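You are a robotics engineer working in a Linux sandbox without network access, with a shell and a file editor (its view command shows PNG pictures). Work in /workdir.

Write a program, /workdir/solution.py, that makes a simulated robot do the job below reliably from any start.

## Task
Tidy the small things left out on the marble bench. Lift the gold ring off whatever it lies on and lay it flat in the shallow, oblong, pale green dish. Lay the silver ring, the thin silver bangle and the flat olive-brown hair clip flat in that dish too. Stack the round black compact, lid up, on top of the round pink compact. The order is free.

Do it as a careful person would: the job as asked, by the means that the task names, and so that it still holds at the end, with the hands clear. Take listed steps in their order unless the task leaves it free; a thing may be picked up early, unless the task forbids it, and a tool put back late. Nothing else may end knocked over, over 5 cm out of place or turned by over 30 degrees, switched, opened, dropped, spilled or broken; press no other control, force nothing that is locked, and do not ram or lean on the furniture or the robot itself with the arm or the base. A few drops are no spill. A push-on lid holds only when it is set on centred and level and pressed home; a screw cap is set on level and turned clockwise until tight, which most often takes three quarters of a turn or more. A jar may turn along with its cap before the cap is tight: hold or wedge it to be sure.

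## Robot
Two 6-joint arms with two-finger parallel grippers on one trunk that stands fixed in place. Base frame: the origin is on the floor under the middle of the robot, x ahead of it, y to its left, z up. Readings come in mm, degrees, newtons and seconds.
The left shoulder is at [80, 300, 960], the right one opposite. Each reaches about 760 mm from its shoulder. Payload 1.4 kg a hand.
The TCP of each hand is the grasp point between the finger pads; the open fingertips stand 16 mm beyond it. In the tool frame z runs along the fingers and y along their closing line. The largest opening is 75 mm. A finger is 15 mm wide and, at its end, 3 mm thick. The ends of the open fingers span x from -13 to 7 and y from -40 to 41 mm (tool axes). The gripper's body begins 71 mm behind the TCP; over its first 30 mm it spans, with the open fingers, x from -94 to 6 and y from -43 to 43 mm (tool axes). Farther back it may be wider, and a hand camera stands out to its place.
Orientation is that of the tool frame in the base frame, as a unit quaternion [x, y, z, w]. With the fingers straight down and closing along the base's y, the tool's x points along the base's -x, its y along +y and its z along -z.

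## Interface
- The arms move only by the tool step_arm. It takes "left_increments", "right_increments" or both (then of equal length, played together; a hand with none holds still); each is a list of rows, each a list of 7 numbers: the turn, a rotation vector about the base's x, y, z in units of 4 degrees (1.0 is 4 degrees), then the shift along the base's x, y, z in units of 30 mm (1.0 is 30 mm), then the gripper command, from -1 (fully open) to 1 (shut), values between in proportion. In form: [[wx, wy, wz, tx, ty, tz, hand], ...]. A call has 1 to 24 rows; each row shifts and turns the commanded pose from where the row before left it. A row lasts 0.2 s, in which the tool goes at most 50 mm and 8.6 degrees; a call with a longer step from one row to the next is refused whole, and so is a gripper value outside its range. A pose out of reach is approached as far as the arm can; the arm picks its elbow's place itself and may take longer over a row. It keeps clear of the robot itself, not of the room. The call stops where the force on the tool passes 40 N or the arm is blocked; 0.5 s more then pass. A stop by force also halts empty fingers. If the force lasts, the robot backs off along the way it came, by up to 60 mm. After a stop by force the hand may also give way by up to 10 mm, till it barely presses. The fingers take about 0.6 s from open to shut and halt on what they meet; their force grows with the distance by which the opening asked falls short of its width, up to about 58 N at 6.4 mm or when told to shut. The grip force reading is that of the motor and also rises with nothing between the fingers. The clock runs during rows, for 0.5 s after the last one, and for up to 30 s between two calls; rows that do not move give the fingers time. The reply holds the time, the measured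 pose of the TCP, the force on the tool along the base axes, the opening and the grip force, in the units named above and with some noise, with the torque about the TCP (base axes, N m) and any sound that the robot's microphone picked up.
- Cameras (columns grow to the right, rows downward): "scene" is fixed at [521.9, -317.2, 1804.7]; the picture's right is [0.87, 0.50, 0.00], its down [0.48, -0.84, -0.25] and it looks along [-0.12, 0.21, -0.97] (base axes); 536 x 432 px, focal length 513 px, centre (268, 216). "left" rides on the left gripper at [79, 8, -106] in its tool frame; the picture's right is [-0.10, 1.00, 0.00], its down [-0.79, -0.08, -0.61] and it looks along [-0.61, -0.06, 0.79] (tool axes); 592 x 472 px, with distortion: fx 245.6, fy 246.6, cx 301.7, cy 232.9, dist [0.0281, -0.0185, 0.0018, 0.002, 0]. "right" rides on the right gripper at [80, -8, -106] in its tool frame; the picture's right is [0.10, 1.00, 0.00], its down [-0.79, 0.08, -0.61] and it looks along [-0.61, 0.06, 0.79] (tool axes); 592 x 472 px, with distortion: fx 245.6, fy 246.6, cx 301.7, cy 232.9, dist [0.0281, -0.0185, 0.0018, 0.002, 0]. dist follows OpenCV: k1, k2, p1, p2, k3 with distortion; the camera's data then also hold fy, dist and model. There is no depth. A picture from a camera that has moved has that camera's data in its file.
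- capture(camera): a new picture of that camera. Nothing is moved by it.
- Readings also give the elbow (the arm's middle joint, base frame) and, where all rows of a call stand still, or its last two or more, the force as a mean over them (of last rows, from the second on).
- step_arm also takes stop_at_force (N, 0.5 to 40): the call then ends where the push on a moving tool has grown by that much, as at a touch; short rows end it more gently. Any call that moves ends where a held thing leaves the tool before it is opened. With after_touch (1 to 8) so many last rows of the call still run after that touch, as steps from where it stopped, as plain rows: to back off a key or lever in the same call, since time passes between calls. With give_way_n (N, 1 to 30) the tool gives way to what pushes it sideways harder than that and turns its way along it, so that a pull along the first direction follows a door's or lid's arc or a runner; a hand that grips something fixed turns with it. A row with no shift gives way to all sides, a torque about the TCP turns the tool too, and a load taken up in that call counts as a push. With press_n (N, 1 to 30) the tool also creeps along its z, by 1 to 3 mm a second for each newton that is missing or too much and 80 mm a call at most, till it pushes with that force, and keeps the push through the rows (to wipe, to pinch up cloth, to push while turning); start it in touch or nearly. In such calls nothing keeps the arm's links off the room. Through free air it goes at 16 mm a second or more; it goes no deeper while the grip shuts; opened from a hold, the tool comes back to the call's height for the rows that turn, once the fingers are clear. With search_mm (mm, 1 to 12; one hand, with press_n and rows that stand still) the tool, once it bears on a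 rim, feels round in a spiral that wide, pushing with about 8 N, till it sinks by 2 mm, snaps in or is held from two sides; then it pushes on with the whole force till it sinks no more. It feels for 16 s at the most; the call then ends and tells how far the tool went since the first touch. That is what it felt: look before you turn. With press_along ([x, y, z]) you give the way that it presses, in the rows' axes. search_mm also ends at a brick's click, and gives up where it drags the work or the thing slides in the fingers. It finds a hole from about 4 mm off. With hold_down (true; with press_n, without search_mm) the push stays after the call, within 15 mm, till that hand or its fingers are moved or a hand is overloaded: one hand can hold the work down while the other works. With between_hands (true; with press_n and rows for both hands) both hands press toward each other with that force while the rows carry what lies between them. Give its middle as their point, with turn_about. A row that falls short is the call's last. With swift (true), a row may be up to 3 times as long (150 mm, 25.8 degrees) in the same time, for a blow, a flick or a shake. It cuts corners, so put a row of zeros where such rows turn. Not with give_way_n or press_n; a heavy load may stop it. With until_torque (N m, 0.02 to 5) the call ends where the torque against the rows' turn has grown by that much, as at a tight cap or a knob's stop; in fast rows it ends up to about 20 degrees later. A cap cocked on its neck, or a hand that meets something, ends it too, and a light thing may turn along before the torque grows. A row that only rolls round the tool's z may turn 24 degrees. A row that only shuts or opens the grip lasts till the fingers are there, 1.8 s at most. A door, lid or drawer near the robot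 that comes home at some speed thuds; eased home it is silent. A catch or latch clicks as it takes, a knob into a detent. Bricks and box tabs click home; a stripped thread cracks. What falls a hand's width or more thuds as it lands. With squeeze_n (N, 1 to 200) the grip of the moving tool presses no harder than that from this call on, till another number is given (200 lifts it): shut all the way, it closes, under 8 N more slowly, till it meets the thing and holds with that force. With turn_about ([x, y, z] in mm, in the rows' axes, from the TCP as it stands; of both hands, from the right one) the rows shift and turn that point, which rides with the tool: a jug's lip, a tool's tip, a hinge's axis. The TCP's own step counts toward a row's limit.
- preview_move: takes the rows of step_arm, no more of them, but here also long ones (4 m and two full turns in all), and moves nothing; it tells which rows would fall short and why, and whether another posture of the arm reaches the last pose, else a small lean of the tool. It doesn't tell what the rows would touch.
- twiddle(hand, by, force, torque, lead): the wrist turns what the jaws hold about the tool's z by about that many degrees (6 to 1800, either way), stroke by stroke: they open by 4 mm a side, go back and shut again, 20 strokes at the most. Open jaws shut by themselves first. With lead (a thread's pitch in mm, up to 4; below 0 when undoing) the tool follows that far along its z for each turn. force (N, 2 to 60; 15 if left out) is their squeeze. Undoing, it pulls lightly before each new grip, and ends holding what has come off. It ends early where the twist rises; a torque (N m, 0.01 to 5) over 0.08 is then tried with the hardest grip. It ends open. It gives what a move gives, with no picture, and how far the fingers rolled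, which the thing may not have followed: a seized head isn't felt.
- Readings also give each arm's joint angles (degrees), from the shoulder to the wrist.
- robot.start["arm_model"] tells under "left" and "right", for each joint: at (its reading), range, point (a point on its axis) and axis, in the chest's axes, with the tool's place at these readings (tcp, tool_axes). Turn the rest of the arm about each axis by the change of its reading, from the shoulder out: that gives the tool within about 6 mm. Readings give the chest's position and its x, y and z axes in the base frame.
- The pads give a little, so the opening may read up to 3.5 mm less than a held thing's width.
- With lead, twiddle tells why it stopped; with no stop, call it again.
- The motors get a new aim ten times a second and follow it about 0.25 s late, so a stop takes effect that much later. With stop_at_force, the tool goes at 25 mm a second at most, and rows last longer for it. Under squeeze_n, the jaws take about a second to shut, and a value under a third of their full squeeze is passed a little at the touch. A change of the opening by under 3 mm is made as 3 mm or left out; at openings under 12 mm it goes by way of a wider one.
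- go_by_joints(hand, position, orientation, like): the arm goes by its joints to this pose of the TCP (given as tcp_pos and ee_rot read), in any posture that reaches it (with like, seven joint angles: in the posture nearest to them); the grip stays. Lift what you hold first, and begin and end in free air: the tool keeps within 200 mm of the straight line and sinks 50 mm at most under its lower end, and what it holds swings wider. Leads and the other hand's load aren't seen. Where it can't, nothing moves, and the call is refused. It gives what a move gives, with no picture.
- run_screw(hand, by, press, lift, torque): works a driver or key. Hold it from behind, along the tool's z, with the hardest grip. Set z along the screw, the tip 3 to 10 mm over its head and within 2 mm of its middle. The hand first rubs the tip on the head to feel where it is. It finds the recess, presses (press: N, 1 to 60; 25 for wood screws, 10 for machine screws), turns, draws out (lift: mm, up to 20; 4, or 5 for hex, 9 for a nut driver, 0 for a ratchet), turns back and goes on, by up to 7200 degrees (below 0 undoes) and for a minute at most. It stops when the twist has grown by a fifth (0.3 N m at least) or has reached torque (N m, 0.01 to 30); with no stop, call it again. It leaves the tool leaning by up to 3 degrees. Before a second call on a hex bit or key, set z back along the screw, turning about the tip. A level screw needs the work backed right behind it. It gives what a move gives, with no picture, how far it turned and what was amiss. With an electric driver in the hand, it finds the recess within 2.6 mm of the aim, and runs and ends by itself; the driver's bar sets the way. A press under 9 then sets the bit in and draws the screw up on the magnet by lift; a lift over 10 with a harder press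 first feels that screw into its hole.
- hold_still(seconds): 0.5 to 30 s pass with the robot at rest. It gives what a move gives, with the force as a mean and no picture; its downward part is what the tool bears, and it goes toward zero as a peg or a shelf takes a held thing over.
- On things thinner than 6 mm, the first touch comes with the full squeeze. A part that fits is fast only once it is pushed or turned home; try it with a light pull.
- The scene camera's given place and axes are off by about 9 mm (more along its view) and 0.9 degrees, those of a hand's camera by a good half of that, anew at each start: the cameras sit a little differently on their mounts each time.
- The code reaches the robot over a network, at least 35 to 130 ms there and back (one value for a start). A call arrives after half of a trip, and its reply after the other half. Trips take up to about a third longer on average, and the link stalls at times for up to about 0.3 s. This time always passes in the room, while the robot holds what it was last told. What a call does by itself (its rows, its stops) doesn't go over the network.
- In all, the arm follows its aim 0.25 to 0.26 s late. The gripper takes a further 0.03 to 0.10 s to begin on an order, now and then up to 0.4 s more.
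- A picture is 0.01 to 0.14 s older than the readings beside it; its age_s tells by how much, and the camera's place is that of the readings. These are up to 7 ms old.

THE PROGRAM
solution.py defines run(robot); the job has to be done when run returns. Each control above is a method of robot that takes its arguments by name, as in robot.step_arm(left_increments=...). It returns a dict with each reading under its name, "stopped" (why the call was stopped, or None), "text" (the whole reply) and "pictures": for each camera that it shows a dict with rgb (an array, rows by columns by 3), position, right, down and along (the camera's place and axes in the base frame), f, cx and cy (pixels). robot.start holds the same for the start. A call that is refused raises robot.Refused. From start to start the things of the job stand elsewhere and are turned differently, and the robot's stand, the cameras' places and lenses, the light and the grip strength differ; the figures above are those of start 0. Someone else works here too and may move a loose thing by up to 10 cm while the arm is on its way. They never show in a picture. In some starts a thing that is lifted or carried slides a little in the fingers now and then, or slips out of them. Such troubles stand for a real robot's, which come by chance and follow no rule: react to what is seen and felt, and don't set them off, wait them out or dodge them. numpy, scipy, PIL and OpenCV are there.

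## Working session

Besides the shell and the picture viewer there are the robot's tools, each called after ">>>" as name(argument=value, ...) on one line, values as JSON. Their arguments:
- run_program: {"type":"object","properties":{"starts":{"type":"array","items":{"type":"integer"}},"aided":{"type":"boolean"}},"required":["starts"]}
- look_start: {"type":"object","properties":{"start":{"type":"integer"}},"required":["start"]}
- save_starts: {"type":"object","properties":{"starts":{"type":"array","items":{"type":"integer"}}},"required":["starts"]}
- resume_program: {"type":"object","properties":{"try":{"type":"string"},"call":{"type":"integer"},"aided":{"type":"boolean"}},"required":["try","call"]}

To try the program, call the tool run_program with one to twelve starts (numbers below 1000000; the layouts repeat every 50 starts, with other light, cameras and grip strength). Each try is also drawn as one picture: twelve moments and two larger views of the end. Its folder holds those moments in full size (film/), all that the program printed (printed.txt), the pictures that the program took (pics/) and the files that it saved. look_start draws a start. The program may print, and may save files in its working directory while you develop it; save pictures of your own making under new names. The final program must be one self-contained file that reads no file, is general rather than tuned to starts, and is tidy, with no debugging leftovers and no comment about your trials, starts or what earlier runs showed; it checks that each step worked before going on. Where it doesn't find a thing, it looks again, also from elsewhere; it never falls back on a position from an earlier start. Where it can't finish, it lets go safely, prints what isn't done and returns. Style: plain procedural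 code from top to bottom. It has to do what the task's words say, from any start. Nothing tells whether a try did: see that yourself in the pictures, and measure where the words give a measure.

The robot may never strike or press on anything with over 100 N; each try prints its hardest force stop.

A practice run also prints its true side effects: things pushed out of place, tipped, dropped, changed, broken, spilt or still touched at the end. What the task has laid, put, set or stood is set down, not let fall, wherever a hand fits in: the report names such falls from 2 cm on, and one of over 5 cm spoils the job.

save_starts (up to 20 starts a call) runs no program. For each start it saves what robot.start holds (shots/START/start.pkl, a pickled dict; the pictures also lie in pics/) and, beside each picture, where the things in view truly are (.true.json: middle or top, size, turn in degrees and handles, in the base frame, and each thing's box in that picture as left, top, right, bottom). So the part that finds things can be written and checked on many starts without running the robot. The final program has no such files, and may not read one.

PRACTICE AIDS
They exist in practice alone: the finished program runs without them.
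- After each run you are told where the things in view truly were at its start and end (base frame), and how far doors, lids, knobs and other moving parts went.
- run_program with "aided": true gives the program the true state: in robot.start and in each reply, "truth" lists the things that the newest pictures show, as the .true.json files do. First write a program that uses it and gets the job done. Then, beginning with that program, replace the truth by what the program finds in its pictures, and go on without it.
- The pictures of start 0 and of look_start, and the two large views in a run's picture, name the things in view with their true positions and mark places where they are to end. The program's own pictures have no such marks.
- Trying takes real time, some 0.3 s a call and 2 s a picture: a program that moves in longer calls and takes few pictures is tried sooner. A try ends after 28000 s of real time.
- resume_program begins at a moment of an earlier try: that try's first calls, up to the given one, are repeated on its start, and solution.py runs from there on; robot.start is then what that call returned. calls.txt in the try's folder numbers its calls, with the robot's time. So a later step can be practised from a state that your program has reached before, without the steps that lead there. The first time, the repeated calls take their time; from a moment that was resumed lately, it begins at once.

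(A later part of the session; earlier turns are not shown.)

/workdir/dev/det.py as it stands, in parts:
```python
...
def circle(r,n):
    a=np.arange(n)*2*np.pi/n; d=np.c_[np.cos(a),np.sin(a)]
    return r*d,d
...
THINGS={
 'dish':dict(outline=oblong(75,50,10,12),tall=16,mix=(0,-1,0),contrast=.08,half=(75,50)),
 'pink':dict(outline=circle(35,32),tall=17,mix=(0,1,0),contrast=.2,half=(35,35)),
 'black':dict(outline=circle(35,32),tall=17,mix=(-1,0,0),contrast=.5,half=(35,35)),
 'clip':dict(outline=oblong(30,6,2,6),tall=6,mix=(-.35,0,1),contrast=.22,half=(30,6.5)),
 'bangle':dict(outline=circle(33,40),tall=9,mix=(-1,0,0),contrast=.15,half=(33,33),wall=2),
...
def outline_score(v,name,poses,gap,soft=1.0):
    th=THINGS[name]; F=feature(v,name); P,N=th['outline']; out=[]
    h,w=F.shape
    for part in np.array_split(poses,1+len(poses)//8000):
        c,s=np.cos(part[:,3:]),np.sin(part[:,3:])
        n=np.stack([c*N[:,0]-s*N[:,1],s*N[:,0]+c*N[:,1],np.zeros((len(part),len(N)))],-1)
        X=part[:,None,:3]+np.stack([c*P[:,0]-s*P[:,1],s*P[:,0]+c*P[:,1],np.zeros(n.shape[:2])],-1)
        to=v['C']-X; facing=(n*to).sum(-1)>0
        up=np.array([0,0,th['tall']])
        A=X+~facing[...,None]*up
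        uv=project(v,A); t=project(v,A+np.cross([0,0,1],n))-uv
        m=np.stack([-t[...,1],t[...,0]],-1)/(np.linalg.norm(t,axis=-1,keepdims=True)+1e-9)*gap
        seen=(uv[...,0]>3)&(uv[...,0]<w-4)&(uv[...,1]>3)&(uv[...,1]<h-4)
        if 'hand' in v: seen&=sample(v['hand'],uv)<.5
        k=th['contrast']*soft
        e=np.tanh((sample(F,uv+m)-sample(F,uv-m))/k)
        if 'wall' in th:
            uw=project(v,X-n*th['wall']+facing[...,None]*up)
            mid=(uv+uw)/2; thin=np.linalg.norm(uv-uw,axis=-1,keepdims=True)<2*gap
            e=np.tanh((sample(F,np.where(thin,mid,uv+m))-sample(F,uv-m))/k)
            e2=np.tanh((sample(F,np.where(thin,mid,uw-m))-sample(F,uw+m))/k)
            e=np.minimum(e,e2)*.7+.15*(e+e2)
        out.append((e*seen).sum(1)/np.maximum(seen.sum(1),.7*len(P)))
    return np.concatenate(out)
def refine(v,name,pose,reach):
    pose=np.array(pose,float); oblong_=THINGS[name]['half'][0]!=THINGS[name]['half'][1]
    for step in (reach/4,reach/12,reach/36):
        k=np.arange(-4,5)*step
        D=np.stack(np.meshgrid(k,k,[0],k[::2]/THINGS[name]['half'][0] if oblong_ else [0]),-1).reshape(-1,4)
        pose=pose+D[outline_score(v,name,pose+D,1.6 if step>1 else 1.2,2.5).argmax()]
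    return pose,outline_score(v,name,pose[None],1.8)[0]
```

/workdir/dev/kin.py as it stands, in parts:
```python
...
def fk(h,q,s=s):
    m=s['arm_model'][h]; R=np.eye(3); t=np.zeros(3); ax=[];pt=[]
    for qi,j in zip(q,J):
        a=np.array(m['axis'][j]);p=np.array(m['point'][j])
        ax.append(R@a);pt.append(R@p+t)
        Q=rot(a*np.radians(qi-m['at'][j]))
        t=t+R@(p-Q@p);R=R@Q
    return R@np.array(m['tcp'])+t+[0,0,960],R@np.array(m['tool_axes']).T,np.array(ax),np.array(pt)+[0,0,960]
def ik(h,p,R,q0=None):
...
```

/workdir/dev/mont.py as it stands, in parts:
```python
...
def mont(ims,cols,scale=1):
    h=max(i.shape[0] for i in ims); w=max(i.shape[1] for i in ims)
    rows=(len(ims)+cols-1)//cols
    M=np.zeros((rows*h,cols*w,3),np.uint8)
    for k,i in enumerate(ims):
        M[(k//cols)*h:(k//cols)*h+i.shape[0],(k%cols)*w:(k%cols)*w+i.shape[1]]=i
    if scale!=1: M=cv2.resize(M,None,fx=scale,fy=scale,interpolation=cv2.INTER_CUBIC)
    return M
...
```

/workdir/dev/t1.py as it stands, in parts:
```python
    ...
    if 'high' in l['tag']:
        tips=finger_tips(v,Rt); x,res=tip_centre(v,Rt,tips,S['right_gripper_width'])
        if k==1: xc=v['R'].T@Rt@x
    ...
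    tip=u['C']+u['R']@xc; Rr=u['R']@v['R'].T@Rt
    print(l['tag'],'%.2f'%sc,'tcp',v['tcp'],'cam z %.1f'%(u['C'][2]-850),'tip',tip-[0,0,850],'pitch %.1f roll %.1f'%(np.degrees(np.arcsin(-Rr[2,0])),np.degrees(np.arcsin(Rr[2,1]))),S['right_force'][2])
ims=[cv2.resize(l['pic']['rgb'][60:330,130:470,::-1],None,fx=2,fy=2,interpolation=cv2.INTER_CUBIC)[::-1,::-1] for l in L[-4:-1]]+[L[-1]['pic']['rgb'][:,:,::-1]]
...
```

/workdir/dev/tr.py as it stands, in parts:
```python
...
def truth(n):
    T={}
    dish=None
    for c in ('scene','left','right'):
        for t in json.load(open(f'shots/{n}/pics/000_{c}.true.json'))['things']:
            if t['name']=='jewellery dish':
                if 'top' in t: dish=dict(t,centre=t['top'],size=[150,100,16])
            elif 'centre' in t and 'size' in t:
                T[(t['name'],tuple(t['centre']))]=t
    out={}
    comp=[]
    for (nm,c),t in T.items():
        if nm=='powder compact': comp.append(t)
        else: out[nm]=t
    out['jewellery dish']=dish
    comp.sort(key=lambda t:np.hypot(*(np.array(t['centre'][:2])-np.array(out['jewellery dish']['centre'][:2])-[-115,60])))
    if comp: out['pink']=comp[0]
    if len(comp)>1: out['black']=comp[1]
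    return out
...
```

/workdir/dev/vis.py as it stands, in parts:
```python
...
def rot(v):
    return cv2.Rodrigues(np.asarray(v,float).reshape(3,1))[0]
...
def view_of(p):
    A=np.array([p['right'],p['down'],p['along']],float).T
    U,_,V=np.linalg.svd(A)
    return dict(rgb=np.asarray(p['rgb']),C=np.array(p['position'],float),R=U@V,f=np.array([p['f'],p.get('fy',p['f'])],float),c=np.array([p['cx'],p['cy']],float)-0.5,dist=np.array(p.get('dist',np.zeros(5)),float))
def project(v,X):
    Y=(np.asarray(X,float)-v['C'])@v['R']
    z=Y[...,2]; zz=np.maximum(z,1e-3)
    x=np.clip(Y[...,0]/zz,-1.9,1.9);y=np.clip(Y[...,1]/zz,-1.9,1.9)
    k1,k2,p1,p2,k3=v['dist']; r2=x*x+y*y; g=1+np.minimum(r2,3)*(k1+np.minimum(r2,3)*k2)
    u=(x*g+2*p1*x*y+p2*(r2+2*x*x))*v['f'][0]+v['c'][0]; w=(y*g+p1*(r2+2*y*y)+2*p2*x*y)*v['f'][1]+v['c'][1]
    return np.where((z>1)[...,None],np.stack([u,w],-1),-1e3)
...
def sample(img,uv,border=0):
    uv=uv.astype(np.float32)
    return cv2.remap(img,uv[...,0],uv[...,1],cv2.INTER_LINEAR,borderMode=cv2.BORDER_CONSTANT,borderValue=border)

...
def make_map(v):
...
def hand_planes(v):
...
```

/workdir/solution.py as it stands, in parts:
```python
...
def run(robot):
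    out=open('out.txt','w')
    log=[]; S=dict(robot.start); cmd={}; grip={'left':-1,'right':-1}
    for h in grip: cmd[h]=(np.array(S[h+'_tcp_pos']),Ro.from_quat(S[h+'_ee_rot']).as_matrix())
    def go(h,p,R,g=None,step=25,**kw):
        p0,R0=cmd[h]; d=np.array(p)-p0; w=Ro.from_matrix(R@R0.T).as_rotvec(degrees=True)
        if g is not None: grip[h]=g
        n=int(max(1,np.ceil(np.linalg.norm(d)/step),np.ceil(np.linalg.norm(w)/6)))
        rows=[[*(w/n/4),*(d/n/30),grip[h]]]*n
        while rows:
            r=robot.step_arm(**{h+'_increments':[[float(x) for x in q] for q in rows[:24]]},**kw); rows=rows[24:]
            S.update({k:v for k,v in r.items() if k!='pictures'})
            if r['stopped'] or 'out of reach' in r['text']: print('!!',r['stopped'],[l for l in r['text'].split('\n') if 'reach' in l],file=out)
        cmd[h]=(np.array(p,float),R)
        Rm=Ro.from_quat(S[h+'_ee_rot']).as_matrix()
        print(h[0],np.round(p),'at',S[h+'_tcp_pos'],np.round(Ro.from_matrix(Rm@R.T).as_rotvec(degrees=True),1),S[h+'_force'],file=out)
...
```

```bash
cd /workdir; sed -i 's/m=np.stack(\[-t\[...,1\],t\[...,0\]\],-1)/m=np.stack([t[...,1],-t[...,0]],-1)/' dev/det.py; python3 dev/d1.py
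```

```text
0 dish 0.98/0.45 e0 pink 0.97/0.94 e1 blac 0.97/0.57 e0 clip 1.00/0.76 e1 bang 0.76/0.21 e1 gold 0.92/0.42 e1 silv 0.90/0.86 e150 sc 0.997 yaw -1 t4.6
1 dish 0.97/0.61 e1 pink 0.97/0.96 e1 blac 0.97/0.58 e1 clip 0.99/0.92 e0 bang 0.92/0.21 e1 gold 0.72/0.49 e1 silv 0.94/0.93 e0 sc 1.011 yaw -0 t3.9
2 dish 0.98/0.34 e0 pink 0.82/0.73 e335 blac 0.97/0.42 e0 clip 0.86/0.71 e484 bang 0.95/0.28 e0 gold 0.66/0.51 e303 silv 0.79/0.79 e477 sc 0.990 yaw 24 t3.6
3 dish 0.98/0.63 e1 pink 0.98/0.92 e307 blac 0.97/0.55 e0 clip 0.99/0.90 e0 bang 0.96/0.18 e1 gold 0.50/0.47 e293 silv 0.97/0.93 e440 sc 1.011 yaw -0 t4.6
4 dish 0.99/0.34 e1 pink 0.93/0.20 e1 blac 0.97/0.36 e1 clip 0.99/0.88 e0 bang 0.99/0.16 e0 gold 0.82/0.35 e1 silv 0.90/0.89 e1 sc 0.992 yaw -1 t3.8
5 dish 0.99/0.59 e1 pink 0.98/0.96 e305 blac 0.97/0.58 e1 clip 0.99/0.90 e1 bang 0.95/0.28 e0 gold 0.81/0.80 e277 silv 0.89/0.88 e91 sc 0.997 yaw -0 t3.8
6 dish 0.98/0.59 e0 pink 0.96/0.95 e0 blac 0.96/0.58 e0 clip 0.99/0.92 e0 bang 0.75/0.15 e0 gold 0.91/0.68 e0 silv 0.92/0.90 e211 sc 1.003 yaw 1 t3.1
7 dish 0.99/0.54 e0 pink 0.97/0.95 e301 blac 0.96/0.54 e0 clip 0.99/0.92 e0 bang 0.23/0.18 e16 gold 0.76/0.74 e273 silv 0.90/0.90 e190 sc 1.003 yaw -1 t4.9
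8 dish 0.97/0.50 e1 pink 0.96/0.92 e302 blac 0.96/0.55 e0 clip 0.98/0.92 e0 bang 0.87/0.22 e1 gold 0.63/0.60 e282 silv 0.97/0.96 e2 sc 1.000 yaw -0 t4.9
9 dish 0.98/0.65 e1 pink 0.92/0.90 e0 blac 0.95/0.68 e1 clip 1.00/0.93 e1 bang 0.92/0.41 e1 gold 0.88/0.29 e1 silv 0.99/0.89 e1 sc 0.990 yaw -0 t4.1
10 dish 0.96/0.49 e1 pink 0.97/0.95 e1 blac 0.94/0.60 e0 clip 0.98/0.88 e1 bang 0.97/0.36 e1 gold 0.93/0.38 e1 silv 0.95/0.94 e162 sc 0.995 yaw -0 t4.5
11 dish 0.96/0.76 e1 pink 0.98/0.94 e303 blac 0.93/0.49 e1 clip 0.94/0.94 e270 bang 0.87/0.23 e1 gold 0.79/0.77 e274 silv 0.92/0.88 e2 sc 1.018 yaw 70 t4.8
12 dish 0.94/0.64 e1 pink 0.96/0.73 e0 blac 0.96/0.53 e0 clip 0.99/0.94 e0 bang 0.86/0.20 e0 gold 0.81/0.67 e1 silv 0.89/0.81 e1 sc 1.023 yaw 1 t3.4
13 dish 0.99/0.38 e1 pink 0.97/0.95 e307 blac 0.97/0.58 e1 clip 0.95/0.92 e0 bang 0.94/0.17 e0 gold 0.70/0.67 e284 silv 0.95/0.93 e234 sc 0.997 yaw -2 t5.6
14 dish 0.99/0.35 e0 pink 0.97/0.51 e1 blac 0.98/0.38 e0 clip 1.00/0.97 e1 bang 0.90/0.29 e1 gold 0.84/0.45 e1 silv 0.94/0.88 e302 sc 1.000 yaw 1 t5.2
15 dish 0.99/0.65 e1 pink 0.98/0.97 e308 blac 0.95/0.51 e1 clip 0.98/0.96 e1 bang 0.81/0.17 e0 gold 0.54/0.49 e291 silv 0.97/0.91 e109 sc 0.998 yaw 0 t4.8
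16 dish 0.97/0.50 e0 pink 0.94/0.93 e305 blac 0.95/0.54 e1 clip 0.98/0.93 e1 bang 0.74/0.24 e0 gold 0.89/0.82 e275 silv 0.96/0.94 e454 sc 1.009 yaw 1 t5.6
17 dish 0.97/0.56 e1 pink 0.97/0.88 e0 blac 0.97/0.55 e0 clip 1.00/0.92 e0 bang 0.95/0.28 e0 gold 0.88/0.50 e1 silv 0.95/0.93 e289 sc 1.004 yaw -1 t4.2
18 dish 0.98/0.60 e1 pink 0.90/0.37 e0 blac 0.91/0.41 e0 clip 0.99/0.89 e0 bang 0.77/0.14 e0 gold 0.91/0.45 e0 silv 0.90/0.90 e123 sc 0.999 yaw 1 t3.6
19 dish 0.98/0.51 e2 pink 0.90/0.86 e1 blac 0.73/0.41 e268 clip 0.99/0.70 e1 bang 0.93/0.79 e1 gold 0.58/0.30 e0 silv 0.94/0.81 e338 sc 0.994 yaw 1 t3.2
```

```bash
cd /workdir; cat >> dev/det.py <<'E'
def rim_points(v,name,pose,grow,top):
    th=THINGS[name]; P,N=th['outline']; Q=rot([0,0,pose[3]])[:,:2]
    n=N@Q.T; X=pose[:3]+P@Q.T+n*grow
    lift=np.full(len(X),top) if top is not None else ~(((v['C']-X)*n).sum(1)>0)*1.0
    return X+np.outer(lift,[0,0,th['tall']])
def tones_at(v,X):
    return sample(v['T0'],project(v,X[None]))[0]-v['tone']
E
cat > dev/d2.py <<'E'
import sys,pickle,time; sys.path.insert(0,'dev')
from det import *; from tr import truth
np.set_printoptions(precision=2,suppress=True,linewidth=200)
KEY=dict(dish='jewellery dish',pink='pink',black='black',clip='hair clip',bangle='bangle',gold='gold ring',silver='silver ring')
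D={}
def add(tag,v,name,p):
    h=min(THINGS[name]['half'])
    if name in('silver','gold','bangle'):
        D.setdefault((name,'wall',tag),[]).append(np.median(tones_at(v,rim_points(v,name,p,-1.2,1 if name!='bangle' else .8)),0))
        D.setdefault((name,'hole',tag),[]).append(np.median(tones_at(v,rim_points(v,name,p,-h*.7,.5)),0))
    else: D.setdefault((name,'body',tag),[]).append(np.median(tones_at(v,rim_points(v,name,p,-min(h*.6,14),.3 if name=='dish' else 1)),0))
    D.setdefault((name,'around',tag),[]).append(np.median(tones_at(v,rim_points(v,name,p,6,None)),0))
def locate(v,T,off=None):
    out={}
    for name in THINGS:
        t=T[KEY[name]]; p=np.r_[t['centre'][:2],868 if name=='gold' else 850,np.radians(t['yaw'])]
        if off is None:
            k=np.arange(-50,50,2.); P=p+np.stack(np.meshgrid(k,k,[0],[0]),-1).reshape(-1,4); q=P[outline_score(v,name,P,2).argmax()]; off=q-p
        out[name]=refine(v,name,p+off,9)
    return out
for n in range(20):
    v=view_of(pickle.load(open(f'shots/{n}/start.pkl','rb'))['pictures']['scene']); T=truth(n); T.setdefault('gold ring',T['pink'])
    v['tone']=make_map(v)['tone']
    for name,(p,s) in locate(v,T).items():
        if s>.5: add('scene',v,name,p)
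for n in (0,4):
    L=pickle.load(open(f'runs/004_start{n}/log.pkl','rb')); T=truth(n); v0=view_of(L[0]['pic']); pos=locate(v0,T)
    for k,C,R,sc,H in pickle.load(open(f'runs/004_start{n}/reg.pkl','rb')):
        v=view_of(L[k]['pic']); v['C'],v['R']=C,R; hand_planes(v); name=L[k]['tag'].split()[0]
        for nm in ([name,'gold'] if name=='pink' else [name]):
            p,s=refine(v,nm,pos[nm][0],6); add('hand',v,nm,p)
            if n==4 and '50' not in L[k]['tag'] and 'up' not in L[k]['tag']: print(nm,L[k]['tag'][-3:],np.round(p[:2]-pos[nm][0][:2],1),'%.2f'%s,end=' | ')
print()
for k in sorted(D): a=np.array(D[k]); print(k,a.min(0),np.median(a,0),a.max(0))
E
python3 dev/d2.py
```

```text
silver 130 [ 0.8 -0.5] 0.92 | silver  80 [0.  0.2] 0.91 | silver  30 [-0.2  0.7] 0.86 | bangle 130 [-1.8 -1. ] 0.58 | bangle  80 [-1.3 -1.2] 0.35 | bangle  30 [-1.2  0. ] 0.37 | pink 130 [1.2 0.2] 0.96 | gold 130 [ 1.  -0.5] 1.00 | pink  80 [1.2 0. ] 0.96 | gold  80 [ 1.2 -0.7] 1.00 | pink  30 [ 2.7 -0.7] 0.78 | gold  30 [ 1.2 -1.7] 0.86 | dish 130 [ 2.8 -0.3] 0.91 | dish  80 [3.  0.2] 0.87 | dish  30 [3.  1.3] 0.74 | clip 130 [-3.5  2.2] 0.85 | clip  80 [ 1.8 -0.8] 0.81 | clip  30 [ 2. -1.] 0.80 | black 130 [ 0.8 -0.5] 0.87 | black  80 [ 1.3 -0.8] 0.87 | black  30 [ 1.3 -0.7] 0.80 | pink 130 [ 1.2 -0.3] 0.95 | gold 130 [ 0.8 -1. ] 1.00 | pink  80 [ 1.5 -0.3] 0.94 | gold  80 [ 1.  -0.8] 1.00 | pink  30 [ 1.7 -1.2] 0.91 | gold  30 [ 1.7 -1.3] 0.97 | dish 130 [-1.2 -2. ] 0.67 | dish  80 [ 2.8 -2.7] 0.78 | dish  30 [-8.2  3.7] 0.51 | 
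('bangle', 'around', 'hand') [-0.33 -0.    0.01] [-0.23  0.    0.01] [-0.12  0.01  0.02]
('bangle', 'around', 'scene') [-0.25 -0.01 -0.02] [-0.02 -0.   -0.01] [0.07 0.01 0.02]
('bangle', 'hole', 'hand') [-0.47  0.    0.02] [-0.35  0.01  0.02] [-0.29  0.01  0.03]
('bangle', 'hole', 'scene') [-0.22 -0.01 -0.01] [-0.04 -0.   -0.  ] [0.08 0.01 0.01]
('bangle', 'wall', 'hand') [-0.93  0.02  0.03] [-0.78  0.03  0.03] [-0.62  0.04  0.04]
('bangle', 'wall', 'scene') [-0.76 -0.    0.  ] [-0.48  0.02  0.03] [-0.32  0.03  0.06]
('black', 'around', 'hand') [-0.26  0.    0.  ] [-0.21  0.01  0.02] [-0.18  0.02  0.02]
('black', 'around', 'scene') [-0.34 -0.01 -0.03] [-0.19  0.01  0.01] [-0.08  0.02  0.02]
('black', 'body', 'hand') [-1.43 -0.01 -0.05] [-1.28 -0.01 -0.03] [-1.16 -0.   -0.02]
('black', 'body', 'scene') [-1.5  -0.03 -0.09] [-1.35 -0.01 -0.04] [-0.53 -0.   -0.02]
('clip', 'around', 'hand') [-0.29  0.   -0.  ] [-0.16  0.01  0.01] [-0.07  0.02  0.03]
('clip', 'around', 'scene') [-0.29 -0.   -0.01] [-0.11  0.    0.  ] [-0.02  0.01  0.02]
('clip', 'body', 'hand') [-1.05  0.07  0.36] [-1.02  0.09  0.38] [-0.98  0.13  0.43]
('clip', 'body', 'scene') [-1.15  0.06  0.3 ] [-0.97  0.08  0.37] [-0.36  0.12  0.44]
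('dish', 'around', 'hand') [-0.3  -0.02 -0.01] [-0.14 -0.01  0.  ] [0.   0.01 0.01]
('dish', 'around', 'scene') [-0.31 -0.01 -0.01] [-0.22  0.    0.01] [-0.13  0.01  0.02]
('dish', 'body', 'hand') [-0.64 -0.27 -0.14] [-0.51 -0.25 -0.11] [-0.34 -0.2  -0.09]
('dish', 'body', 'scene') [-0.54 -0.25 -0.13] [-0.41 -0.23 -0.11] [-0.27 -0.19 -0.08]
('gold', 'around', 'hand') [-0.5   0.44  0.02] [-0.38  0.54  0.03] [-0.22  0.55  0.05]
('gold', 'around', 'scene') [-0.35  0.31 -0.01] [-0.23  0.52  0.02] [-0.01  0.54  0.04]
('gold', 'hole', 'hand') [-1.61  0.46  0.03] [-1.05  0.54  0.06] [-0.79  0.6   0.49]
('gold', 'hole', 'scene') [-0.73  0.24 -0.03] [-0.6   0.5   0.04] [-0.18  0.55  0.06]
('gold', 'wall', 'hand') [-1.03  0.32  0.4 ] [-0.88  0.35  0.49] [-0.74  0.42  0.62]
('gold', 'wall', 'scene') [-0.86  0.29  0.02] [-0.62  0.48  0.14] [-0.28  0.56  0.26]
('pink', 'around', 'hand') [-0.35  0.02  0.01] [-0.25  0.02  0.02] [-0.14  0.03  0.04]
('pink', 'around', 'scene') [-0.45  0.   -0.03] [-0.2   0.02  0.01] [-0.03  0.04  0.02]
('pink', 'body', 'hand') [-0.52  0.49  0.03] [-0.34  0.53  0.03] [-0.21  0.56  0.05]
('pink', 'body', 'scene') [-0.3   0.32 -0.01] [-0.2   0.52  0.02] [0.   0.54 0.03]
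('silver', 'around', 'hand') [-0.41 -0.    0.  ] [-0.36  0.01  0.02] [-0.33  0.02  0.04]
('silver', 'around', 'scene') [-0.3  -0.01 -0.02] [-0.06  0.   -0.  ] [0.06 0.02 0.03]
('silver', 'hole', 'hand') [-1.15 -0.01 -0.  ] [-1.01  0.01  0.01] [-0.86  0.02  0.02]
('silver', 'hole', 'scene') [-0.76 -0.02 -0.04] [-0.46  0.01  0.01] [-0.17  0.03  0.03]
('silver', 'wall', 'hand') [-0.97  0.01  0.01] [-0.75  0.03  0.03] [-0.68  0.04  0.05]
('silver', 'wall', 'scene') [-0.67 -0.01 -0.03] [-0.47  0.01  0.02] [-0.19  0.03  0.05]
```

```bash
cd /workdir; cat > dev/d3.py <<'E'
import sys,pickle; sys.path.insert(0,'dev')
from det import *; from tr import truth; from mont import mont
exec(open('dev/d2.py').read().split("def locate")[1].split("for n in range(20)")[0].join(["KEY=dict(dish='jewellery dish',pink='pink',black='black',clip='hair clip',bangle='bangle',gold='gold ring',silver='silver ring')\ndef locate",""]))
ims=[]
for n in (0,4):
    L=pickle.load(open(f'runs/004_start{n}/log.pkl','rb')); T=truth(n); v0=view_of(L[0]['pic']); pos=locate(v0,T)
    for k,C,R,sc,H in pickle.load(open(f'runs/004_start{n}/reg.pkl','rb')):
        if k not in (4,12,17,28,36,21): continue
        v=view_of(L[k]['pic']); v['C'],v['R']=C,R; name=L[k]['tag'].split()[0]; name='gold' if name=='pink' else name
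        p,s=refine(v,name,pos[name][0],6); uv=project(v,rim_points(v,name,p,0,None)); c=(uv.min(0)+uv.max(0))/2; half=int(np.ptp(uv,axis=0).max()*.62)+3
        z=400/(2*half); im=cv2.warpAffine(v['rgb'],np.array([[z,0,200-z*c[0]],[0,z,200-z*c[1]]]),(400,400),flags=cv2.INTER_CUBIC)
        im=(255*(im/255.)**.7).astype(np.uint8)
        for q in (uv-c)*z+200: cv2.circle(im,tuple(int(x) for x in q),2,(255,0,0),-1)
        ims.append(im[::-1,::-1,::-1])
cv2.imwrite('v/a.png',mont(ims,4))
E
python3 dev/d3.py
```

```text
(no output)
```

View /workdir/v/a.png

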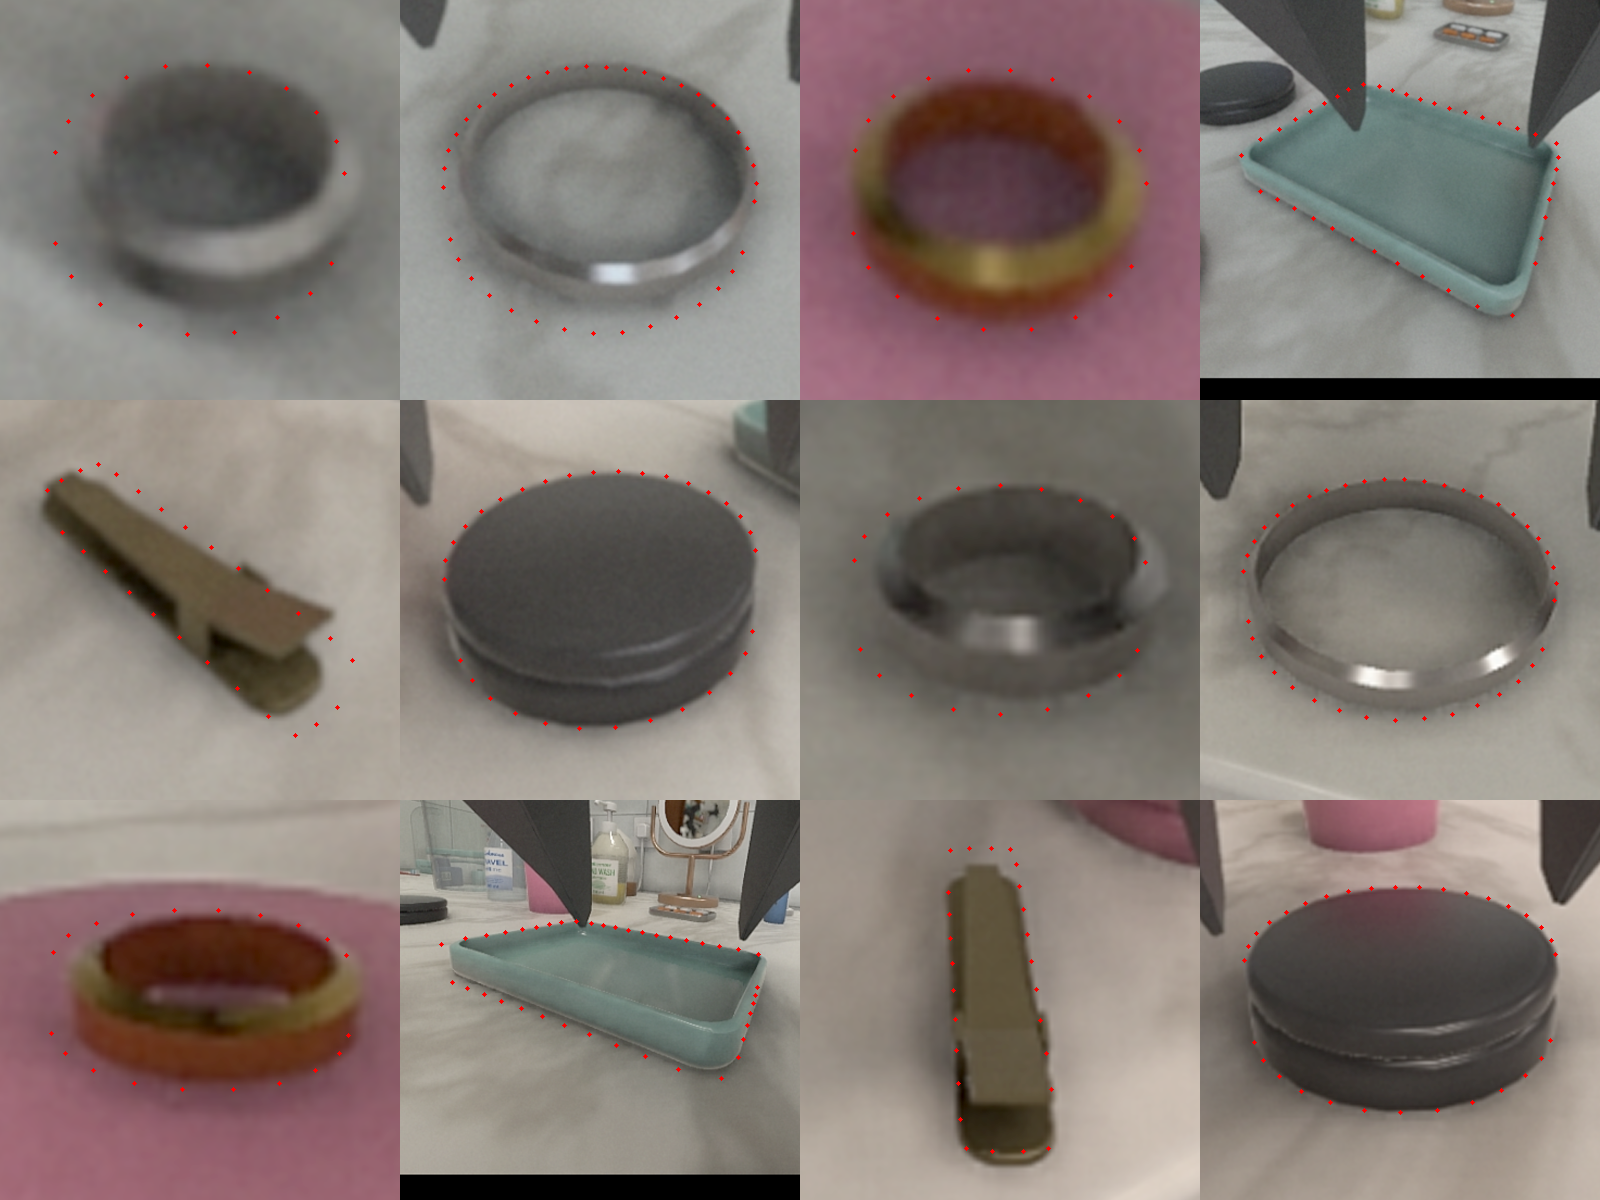

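```bash
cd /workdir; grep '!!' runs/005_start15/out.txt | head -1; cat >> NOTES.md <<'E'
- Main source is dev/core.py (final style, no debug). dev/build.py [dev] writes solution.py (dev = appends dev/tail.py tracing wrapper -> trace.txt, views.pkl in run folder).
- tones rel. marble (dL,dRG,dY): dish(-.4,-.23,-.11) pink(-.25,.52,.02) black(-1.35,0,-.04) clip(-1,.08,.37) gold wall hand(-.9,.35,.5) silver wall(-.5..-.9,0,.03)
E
cat > dev/core.py <<'E'
"""Tidy the marble bench: the rings, the bangle and the hair clip go into the green dish,
and the black compact goes onto the pink one.

The scene camera gives a map of the bench top. Each hand picture is matched to the marble's
veins on that map, which tells where the hand really is. All places are in the map's frame.
Lengths are in mm and angles in radians, unless a name or a comment says otherwise.
"""
from types import SimpleNamespace

import cv2
import numpy as np
from scipy.spatial.transform import Rotation

BENCH = 850.0           # height of the bench top
CELL = 1.5              # size of a map cell
FULL_OPENING = 75.0
CARRY = 36.0            # height over the bench at which things are carried
DISH_FLOOR = 4.0        # height of the dish's floor
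DISH_ROOM = (65.0, 40.0)    # half sizes of the flat part of that floor
UP = np.array([0.0, 0.0, 1.0])
SIDES = {"left": 1, "right": -1}
JOBS = ("bangle", "clip", "silver", "gold", "black")

# half: half length and width; corner: corner radius; tall: height (at each end, for the clip);
# dome: how far the side bulges; wall: wall thickness of a hollow thing;
# mix: weights of lightness, redness and yellowness that make the thing stand out, by contrast.
THINGS = {
    "dish": dict(label="green dish", half=(75, 50), corner=10, tall=(16, 16), dome=1.0, wall=5,
                 mix=(0, -1, 0), contrast=0.08),
    "pink": dict(label="pink compact", half=(35, 35), corner=35, tall=(18, 18), dome=0.7,
                 mix=(0, 1, 0), contrast=0.2),
    "black": dict(label="black compact", half=(35, 35), corner=35, tall=(18, 18), dome=0.7,
                  mix=(-1, 0, 0), contrast=0.5, squeeze=22),
    "clip": dict(label="hair clip", half=(30, 6.2), corner=3, tall=(3.5, 11.5), dome=0.5,
                 mix=(-0.35, 0, 1), contrast=0.22, squeeze=18),
    "bangle": dict(label="bangle", half=(33, 33), corner=33, tall=(9, 9), dome=1.6, wall=2.2,
                   mix=(-1, 0, 0), contrast=0.12, squeeze=14),
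    "gold": dict(label="gold ring", half=(11, 11), corner=11, tall=(6, 6), dome=1.5,
                 mix=(-0.6, 0, 0.8), contrast=0.18, squeeze=18),
    "silver": dict(label="silver ring", half=(11.5, 11.5), corner=11.5, tall=(7, 7), dome=2.0,
                   mix=(-1, 0, 0), contrast=0.17, squeeze=18),
}

# Sections of a finger: distance behind its tip along the tool's z, width, thickness.
FINGER = ((0, 10, 2.5), (13, 18, 5), (27, 28, 8.5), (68, 78, 40))


# ---------------------------------------------------------------- geometry

def turn(vector):
    return Rotation.from_rotvec(vector).as_matrix()


def turn_of(matrix):
    return Rotation.from_matrix(matrix).as_rotvec()


def dot(a, b):
    return (a * b).sum(-1)


def length(vector):
    return np.linalg.norm(vector, axis=-1)


def unit(vector):
    return vector / (length(vector)[..., None] + 1e-9)


def level(angle):
    """The level unit vector with this heading."""
    return np.stack([np.cos(angle), np.sin(angle), np.zeros(np.shape(angle))], -1)


def wrapped(angle):
    return (angle + np.pi) % (2 * np.pi) - np.pi


def tool_axes(heading, lean):
    """Axes of a tool that closes along a level line and leans out along its heading."""
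    side = level(heading + np.pi / 2)
    along = level(heading) * np.sin(lean) - UP * np.cos(lean)
    return np.stack([np.cross(side, along), side, along], -1)


def combinations(*values):
    return np.stack(np.meshgrid(*values, indexing="ij"), -1).reshape(-1, len(values))


def in_frame_of(pose, points):
    """Level coordinates of points along and across a pose (x, y, z, yaw)."""
    x, y = points[..., 0] - pose[0], points[..., 1] - pose[1]
    c, s = np.cos(pose[3]), np.sin(pose[3])
    return c * x + s * y, c * y - s * x


def outside(name, pose, points):
    """How far points lie outside a thing's outline, seen from above; negative within."""
    thing = THINGS[name]
    u, v = in_frame_of(pose, points)
    u = np.abs(u) - thing["half"][0] + thing["corner"]
    v = np.abs(v) - thing["half"][1] + thing["corner"]
    return np.hypot(np.maximum(u, 0), np.maximum(v, 0)) + np.minimum(np.maximum(u, v), 0) - thing["corner"]


def gap_to(name, pose, points):
    """Level distance from points to a thing, which for a hollow one is to its wall."""
    gap = outside(name, pose, points)
    wall = THINGS[name].get("wall")
    return gap if wall is None else np.maximum(gap, -gap - wall)


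def is_round(name):
    return THINGS[name]["corner"] == THINGS[name]["half"][0]


def outline(name, poses):
    """Points round a thing's foot, their outward normals and its height there, for each pose."""
    thing = THINGS[name]
    (a, b), r = thing["half"], thing["corner"]
    if is_round(name):
        normals = level(np.linspace(0, 2 * np.pi, 20 if r < 20 else 36, endpoint=False))
        points = r * normals
    else:
        points, normals = [], []
        for quarter in range(4):
            out, on = level(quarter * np.pi / 2), level((quarter + 1) * np.pi / 2)
            far, wide = (a, b) if quarter % 2 == 0 else (b, a)
            count = max(2, round(10 * wide / a))
            for share in (2 * np.arange(count) + 1) / count - 1:
                points.append(out * far + on * share * (wide - r))
                normals.append(out)
            points.append(out * (far - r) + on * (wide - r) + unit(out + on) * r)
            normals.append(unit(out + on))
        points, normals = np.array(points), np.array(normals)
    spin = turn(poses[:, 3:] * UP).transpose(0, 2, 1)
    return poses[:, None, :3] + points @ spin, normals @ spin, np.interp(points[:, 0], (-a, a), thing["tall"])


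def finger_section(back, opening, side):
    """Corners of a finger's section, in the tool's axes from the middle between the tips."""
    wide, thick = (np.interp(back, *np.array(FINGER).T[[0, k]]) for k in (1, 2))
    return [(x, side * (opening / 2 + y), -back) for x in (0, -wide) for y in (0, thick)]


# ---------------------------------------------------------------- the arms

def describe_arm(start, hand):
    model, chest = start["arm_model"][hand], np.array(start["chest position"])
    point, roll = np.array(model["point"]) + chest, np.array(model["axis"][6])
    wrist = point[6] + roll * dot(point[5] - point[6], roll)
    tcp, axes = np.array(model["tcp"]) + chest, np.array(model["tool_axes"]).T
    read_tcp, read_axes = read_pose(start, hand)
    camera = view_of(start["pictures"][hand])
    arm = SimpleNamespace(
        name=hand, base=np.array([*point[0, :2], point[1, 2]]), offset=length(point[1, :2] - point[0, :2]),
        upper=length(point[3] - point[1]), fore=length(point[4] - point[3]), neck=length(wrist - point[4]),
        wrist=(wrist - tcp) @ axes, camera_place=(camera.place - read_tcp) @ read_axes,
        camera_axes=read_axes.T @ camera.axes, command=(read_tcp, read_axes), opening=FULL_OPENING,
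        sightings=[], errors=np.zeros(len(ERROR_SIZES)), parked=False, calibrated=False)
    arm.tips = np.array([5.0, 0.0, 16.0]) - arm.camera_place
    arm.flex_limit = posture(arm, tcp, axes).flex + np.radians(model["range"][4][1] - model["at"][4])
    return arm


def read_pose(readings, hand):
    return np.array(readings[hand + "_tcp_pos"]), Rotation.from_quat(readings[hand + "_ee_rot"]).as_matrix()


def posture(arm, tcp, axes):
    """The joints' axes and places, and the angles that limit the reach, for poses of the tool."""
    wrist, along = tcp + axes @ arm.wrist, axes[..., 2]
    out = unit((wrist - arm.base) * [1, 1, 0])
    side = np.cross(UP, out)
    neck = unit(along - side * dot(along, side)[..., None])
    shoulder, knuckle, across = arm.base + out * arm.offset, wrist - neck * arm.neck, np.cross(neck, side)
    span = length(knuckle - shoulder)
    bend = np.arccos(np.clip((span ** 2 - arm.upper ** 2 - arm.fore ** 2) / (2 * arm.upper * arm.fore), -1, 1))
    rise = (np.arctan2((knuckle - shoulder)[..., 2], dot(knuckle - shoulder, out))
            + np.arctan2(arm.fore * np.sin(bend), arm.upper + arm.fore * np.cos(bend)))
    elbow = shoulder + arm.upper * (out * np.cos(rise)[..., None] + UP * np.sin(rise)[..., None])
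    return SimpleNamespace(
        joints=[(UP + 0 * out, arm.base), (side, shoulder), (side, elbow), (side, knuckle),
                (across, wrist), (along, wrist)],
        levers=[dot(wrist - shoulder, out) / 400, dot(wrist - elbow, out) / 250],
        spare=arm.upper + arm.fore - span, out=out,
        flex=rise - bend - np.arctan2(neck[..., 2], dot(neck, out)),
        roll=np.arctan2(dot(axes[..., 1], across), -dot(axes[..., 0], across)))


def in_reach(arm, tcp, axes, spare):
    pose = posture(arm, tcp, axes)
    return (pose.spare > spare) & (pose.flex < arm.flex_limit - 0.05) & (np.abs(pose.roll) < 1.9)


# Expected sizes of what sets the true hand apart from its readings: six joint offsets, two sags,
# the camera mount's shift and turn, and the map's shift, turn and scale.
ERROR_SIZES = np.array([0.035] * 6 + [0.012] * 2 + [6.0] * 3 + [0.01] * 3 + [20.0, 20.0, 0.017, 0.013])


def error_effects(arm, tcp, axes):
    """The shift and turn of the hand camera for a unit of each of those errors."""
    camera, pose = tcp + axes @ arm.camera_place, posture(arm, tcp, axes)
    none, from_middle = 0 * camera, camera - [500, 0, BENCH]
    effects = [(np.cross(axis, camera - point), axis) for axis, point in pose.joints]
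    effects += [tuple(part * lever[..., None] for part in effects[k + 1]) for k, lever in enumerate(pose.levers)]
    effects += [(axes[..., k], none) for k in range(3)] + [(none, axes[..., k]) for k in range(3)]
    effects += [(none + [1, 0, 0], none), (none + [0, 1, 0], none),
                (np.cross(UP, from_middle), none + UP), (from_middle, none)]
    return np.stack([np.concatenate(effect, -1) for effect in effects], -1)


def spread(shift, degrees):
    return np.diag([shift ** 2] * 3 + [np.radians(degrees) ** 2] * 3)


def fit_errors(arm, tcp, axes):
    """Fit the arm's errors to its sightings, trusting those near this pose most; give the covariance."""
    normal, weighted = np.diag(ERROR_SIZES ** -2.0), np.zeros(len(ERROR_SIZES))
    for seen in arm.sightings:
        away = length(seen.tcp - tcp) / 100 + length(turn_of(seen.axes @ axes.T)) / 0.5
        weight = seen.effects.T @ np.linalg.inv(seen.covariance + spread(0.3 + away, 0.1 + 0.2 * away))
        normal, weighted = normal + weight @ seen.effects, weighted + weight @ seen.error
    covariance = np.linalg.inv(normal)
    arm.errors = covariance @ weighted
    return covariance


def as_true(arm, tcp, axes):
    """Where the middle between the fingertips really is, and the true axes, at these readings."""
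    error = error_effects(arm, tcp, axes) @ arm.errors
    true_axes = turn(error[..., 3:]) @ axes
    return tcp + axes @ arm.camera_place + error[..., :3] + true_axes @ arm.tips * (1 + arm.errors[-1]), true_axes


def as_read(arm, tips, true_axes):
    """The readings at which the fingertips really have this pose."""
    tcp, axes = tips - true_axes @ (arm.camera_place + arm.tips), true_axes
    for _ in range(3):
        got, got_axes = as_true(arm, tcp, axes)
        tcp, axes = tcp + tips - got, true_axes @ np.swapaxes(got_axes, -1, -2) @ axes
    return tcp, axes


# ---------------------------------------------------------------- pictures

def blur(image, sigma):
    return cv2.GaussianBlur(image, (0, 0), sigma, borderType=cv2.BORDER_REPLICATE)


def disc(radius):
    return cv2.getStructuringElement(cv2.MORPH_ELLIPSE, (2 * radius + 1, 2 * radius + 1))


def view_of(picture):
    """A picture as lightness, redness and yellowness (all logarithmic), with its camera."""
    u, _, v = np.linalg.svd(np.array([picture["right"], picture["down"], picture["along"]], float).T)
    rgb = np.asarray(picture["rgb"], np.float32)
    red, green, blue = cv2.split(np.log(blur(rgb, 0.6) + 4))
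    return SimpleNamespace(
        grey=rgb.mean(2), tones=np.dstack([(red + green + blue) / 3, red - green, (red + green) / 2 - blue]),
        free=np.ones(rgb.shape[:2], np.float32), place=np.array(picture["position"], float), axes=u @ v,
        focal=np.array([picture["f"], picture.get("fy", picture["f"])], float),
        centre=np.array([picture["cx"], picture["cy"]]) - 0.5,
        lens=np.array(picture.get("dist", np.zeros(5)), float), close=False)


def pixels_of(view, local):
    """Pixels of points that are given in the camera's own axes."""
    depth = np.maximum(local[..., 2], 1e-3)
    x, y = np.clip(local[..., 0] / depth, -2, 2), np.clip(local[..., 1] / depth, -2, 2)
    k1, k2, p1, p2 = view.lens[:4]
    r2 = np.minimum(x * x + y * y, 3)
    gain = 1 + r2 * (k1 + r2 * k2)
    pixels = np.stack([x * gain + 2 * p1 * x * y + p2 * (r2 + 2 * x * x),
                       y * gain + 2 * p2 * x * y + p1 * (r2 + 2 * y * y)], -1) * view.focal + view.centre
    return np.where(local[..., 2:] > 1, pixels, -1000.0)


def project(view, points):
    return pixels_of(view, (points - view.place) @ view.axes)


def sample(image, pixels):
    """The image's values at any array of pixels; zero outside it."""
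    count = pixels.size // 2
    rows = np.zeros((count // 512 + 1, 512, 2), np.float32)
    rows.reshape(-1, 2)[:count] = pixels.reshape(-1, 2)
    values = cv2.remap(image, rows, None, cv2.INTER_LINEAR)
    return values.reshape(-1, *image.shape[2:])[:count].reshape(*pixels.shape[:-1], *image.shape[2:])


def balance(view, points):
    """Make the view's tones relative to the marble, which most of these points lie on."""
    pixels = project(view, points)
    tones = sample(view.tones, pixels)[sample(view.free, pixels) > 0.99]
    tones = tones[np.hypot(tones[:, 1] - 0.03, tones[:, 2] - 0.07) < 0.22]
    if len(tones) < 30:
        tones = view.tones[view.free > 0][::23]
    view.tones = view.tones - np.median(tones[tones[:, 0] > np.percentile(tones[:, 0], 80) - 0.3], 0)


def colours(tones):
    light, red, yellow = np.moveaxis(tones, -1, 0)
    return dict(
        marble=(np.abs(red) < 0.08) & (yellow > -0.09) & (yellow < 0.17) & (light > -0.65),
        dish=(red < -0.08) & (red > -0.4) & (yellow < 0.03) & (light > -1.15),
        pink=(red > 0.2) & (yellow < 0.2) & (light > -0.75),
        black=(light < -0.5) & (red > -0.12) & (red < 0.3) & (yellow < 0.1),
        clip=(yellow > 0.15) & (red > -0.12) & (red < 0.24) & (light < 0.05),
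        gold=(yellow > 0.1) & (red > -0.2),
        silver=(red < 0.12) & (red > -0.33) & (yellow < 0.12) & (yellow > -0.2) & (light > -1.5))


def mask_gripper(view, arm, opening):
    hidden = np.zeros(view.grey.shape, np.uint8)
    for side in (-1, 1):
        for near, far in zip(FINGER, FINGER[1:]):
            corners = finger_section(near[0], opening, side) + finger_section(far[0], opening, side)
            pixels = pixels_of(view, (arm.tips + corners) @ arm.camera_axes)
            cv2.fillConvexPoly(hidden, cv2.convexHull(pixels.round().astype(np.int32)), 1)
    hidden[int(pixels[:, 1].min() + 0.4 * np.ptp(pixels[:, 1])):] = 1
    view.free = 1 - cv2.dilate(hidden, disc(3 if arm.calibrated else 20)).astype(np.float32)


def measure_fingertips(arm, views, opening):
    """The vector from the camera to the middle between the open fingertips, or None.
    The brightest of several pictures is taken at each pixel, so the fingers stand out."""
    view = views[0]
    grey = np.max([blur(v.grey, 0.6) / np.percentile(v.grey[:260], 75) for v in views], 0)
    matrix = np.array([[view.focal[0], 0, view.centre[0]], [0, view.focal[1], view.centre[1]], [0, 0, 1]])
    rows, targets = [], []
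    for side in (-1, 1):
        offset = np.array([0, side * (opening / 2 + 1), 0])
        left, top = (pixels_of(view, (arm.tips + offset) @ arm.camera_axes) - [50, 55]).astype(int)
        box = cv2.resize(grey[top:top + 120, left:left + 100], None, fx=4, fy=4, interpolation=cv2.INTER_CUBIC)
        dark = box < (np.percentile(box, 4) + np.median(box[:160])) / 2
        _, labels = cv2.connectedComponents(cv2.morphologyEx(dark.astype(np.uint8), cv2.MORPH_OPEN, disc(3)))
        finger = labels == 1 + np.bincount(labels[-1], minlength=2)[1:].argmax()
        ys, xs = np.nonzero(finger)
        if len(ys) < 500 or ys.min() < 20:
            return None
        x, y = int(xs[ys < ys.min() + 6].mean()), ys.min()
        around = box[y - 16:y + 50, max(x - 24, 0):x + 24]
        edge = (np.percentile(around, 8) + np.median(around[:10])) / 2
        ys, xs = np.nonzero((cv2.dilate(finger.astype(np.uint8), disc(5)) > 0) & (box < edge))
        y = np.sort(ys)[8]
        tip = np.array([left, top]) + (np.array([xs[ys < y + 10].mean(), y]) + 0.5) / 4 - 0.5
        ray = arm.camera_axes @ unit(np.append(cv2.undistortPoints(tip[None, None], matrix, view.lens), 1))
        rows.append(np.eye(3) - np.outer(ray, ray))
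        targets.append(-rows[-1] @ offset)
    rows, targets = np.vstack(rows), np.concatenate(targets)
    tips = np.linalg.lstsq(rows, targets, rcond=None)[0]
    return tips if length(rows @ tips - targets) < 1.3 and length(tips - arm.tips) < 25 else None


# ---------------------------------------------------------------- the map, and matching to it

def make_map(view):
    """The scene picture laid onto the bench top, with the bare marble and the bench's front edge."""
    xs, ys = np.arange(220, 950, CELL), np.arange(-620, 620, CELL)
    points = combinations(xs, ys, [BENCH]).reshape(len(xs), len(ys), 3)
    balance(view, points[(points[..., 0] > 480) & (np.abs(points[..., 1]) < 400)][::5])
    pixels = project(view, points)
    shown = cv2.erode((sample(view.free, pixels) > 0.99).astype(np.uint8), disc(2)) > 0
    tones = sample(view.tones, pixels)
    smooth = blur(tones, 1.2)
    marble = (shown & colours(smooth)["marble"] & (smooth[..., 0] > -0.45)).astype(np.uint8)
    _, labels, sizes, _ = cv2.connectedComponentsWithStats(cv2.morphologyEx(marble, cv2.MORPH_OPEN, disc(4)))
    marble = labels == 1 + sizes[1:, 4].argmax()
    first = marble.argmax(0)
    columns = np.nonzero((first > 6) & shown[np.maximum(first - 6, 0), np.arange(len(ys))])[0]
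    edge = [0.0, np.median(xs[first[columns]])]
    for band in (20, 8, 4):
        near = columns[np.abs(xs[first[columns]] - np.polyval(edge, ys[columns])) < band]
        edge = np.polyfit(ys[near], xs[first[near]], 1)
    inward = points[..., 0] - np.polyval(edge, points[..., 1])
    return SimpleNamespace(
        points=points, light=tones[..., 0].copy(), edge=edge, occupied=shown & ~marble & (inward > 8),
        bare=cv2.erode((marble & (inward > 0)).astype(np.uint8), disc(3)).astype(np.float32))


def from_edge(chart, points):
    return points[..., 0] - np.polyval(chart.edge, points[..., 1])


def map_window(chart, view, stride):
    """The part of the map that a hand camera sees well."""
    reach = np.clip(2.2 * (view.place[2] - BENCH) + 50, 170, 360)
    middle = view.place[:2] + unit(view.axes[:2, 2]) * reach * 0.45 - chart.points[0, 0, :2]
    low = np.clip((middle - reach) / CELL, 0, np.array(chart.bare.shape) - 30).astype(int)
    high = np.maximum((middle + reach) / CELL, low + 30).astype(int)
    part = slice(low[0], high[0], stride), slice(low[1], high[1], stride)
    return chart.points[part], blur(chart.light, 0.45 * stride - 0.35)[part], chart.bare[part]


def veins(light, mask, fine, coarse):
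    """Band-passed lightness within a mask."""
    sharp, broad = (blur(light * mask, sigma) / (blur(mask, sigma) + 1e-4) for sigma in (fine, coarse))
    return np.clip(sharp - broad, -0.1, 0.1) * mask


def laid_on_map(view, place, axes, points):
    """A hand picture's lightness, its bare marble and the length of its pixels, at map points."""
    offsets = points - place
    pixels = pixels_of(view, offsets @ axes)
    coarseness = dot(offsets, offsets) / max(place[2] - BENCH, 10) / view.focal[0]
    return sample(view.light, pixels), (sample(view.bare, pixels) > 0.99).astype(np.float32), coarseness


def rough_matches(chart, view):
    """The likeliest camera poses, from a coarse search round the view's own pose."""
    points, light, bare = map_window(chart, view, 3)
    size, margin = 3 * CELL, 13
    pattern = cv2.copyMakeBorder(veins(light, bare, 3.5 / size, 14 / size), *[margin] * 4, cv2.BORDER_CONSTANT)
    ray = unit(view.axes[:, 2] * [1, 1, 0]) * 0.9 - UP
    aim = view.place + ray * (view.place[2] - BENCH)
    angles, matches = np.radians([-6, -3, 0, 3, 6]), []
    for *spin, higher in combinations(angles, angles, angles, [-14, 0, 14]):
        turned = turn(spin) @ ray
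        place, axes = aim + turned * (view.place[2] + higher - BENCH) / turned[2], turn(spin) @ view.axes
        seen, mask, coarseness = laid_on_map(view, place, axes, points)
        mask = mask * (coarseness < 7)
        seen = veins(seen, mask, 3.5 / size, 14 / size)
        energy = (cv2.matchTemplate(pattern ** 2, mask, cv2.TM_CCORR) + 0.02) * ((seen ** 2).sum() + 0.02)
        fit = cv2.matchTemplate(pattern, seen, cv2.TM_CCORR) / np.sqrt(energy)
        shift = (np.array(np.unravel_index(fit.argmax(), fit.shape)) - margin) * size
        matches.append((fit.max(), place + [*shift, 0], axes))
    return [match[1:] for match in sorted(matches, key=lambda match: -match[0])[:3]]


def fine_match(chart, view, place, axes, prior):
    """Move the camera till its picture's veins lie on the map's: correlation, pose and information."""
    for stride, fine, coarse in ((3, 5.0, 20), (2, 3.0, 12), (1, 1.7, 8)):
        points, light, bare = map_window(chart, view, stride)
        size = stride * CELL
        for _ in range(6):
            seen, mask, coarseness = laid_on_map(view, place, axes, points)
            mask = mask * bare * (coarseness < 5 * fine)
            inner = cv2.erode(mask, disc(1)) > 0
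            if inner.sum() * size ** 2 < 1500:
                return 0.0, place, axes, None
            weight = 1 / (1 + (coarseness[inner] / (1.5 * fine)) ** 2)
            a, b = veins(seen, mask, 1.15 * fine / size, coarse / size), veins(light, mask, fine / size, coarse / size)
            a, b = (v / np.float32(np.sqrt(np.average(v[inner] ** 2, weights=weight)) + 1e-6) for v in (a, b))
            gx, gy = (slope[inner] for slope in np.gradient((a + b) / 2, size))
            offsets = points[inner] - place
            normal = np.stack([gx, gy, -(gx * offsets[:, 0] + gy * offsets[:, 1]) / offsets[:, 2]], 1)
            slopes = np.hstack([normal, np.cross(offsets, normal)])
            misfit = (blur((a - b) ** 2 * mask, 2 * fine / size) / (blur(mask, 2 * fine / size) + 1e-4))[inner]
            noise = np.median(misfit) + 1e-3
            trust = weight / (1 + misfit / (3 * noise)) ** 2 * size ** 2 / (8 * np.pi * fine ** 2 * noise)
            information = slopes.T * trust @ slopes
            moved = np.concatenate([place - view.place, turn_of(axes @ view.axes.T)])
            step = 1.3 * np.linalg.solve(information + prior, slopes.T * trust @ (a - b)[inner] - prior @ moved)
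            place, axes = place + step[:3], turn(step[3:]) @ axes
            if length(step[:3]) + 100 * length(step[3:]) < 0.06 * fine:
                break
    return np.average((a * b)[inner], weights=weight), place, axes, information


def look(world, arm):
    """Take a hand picture and match it to the map, which also sharpens the fit of the arm's errors."""
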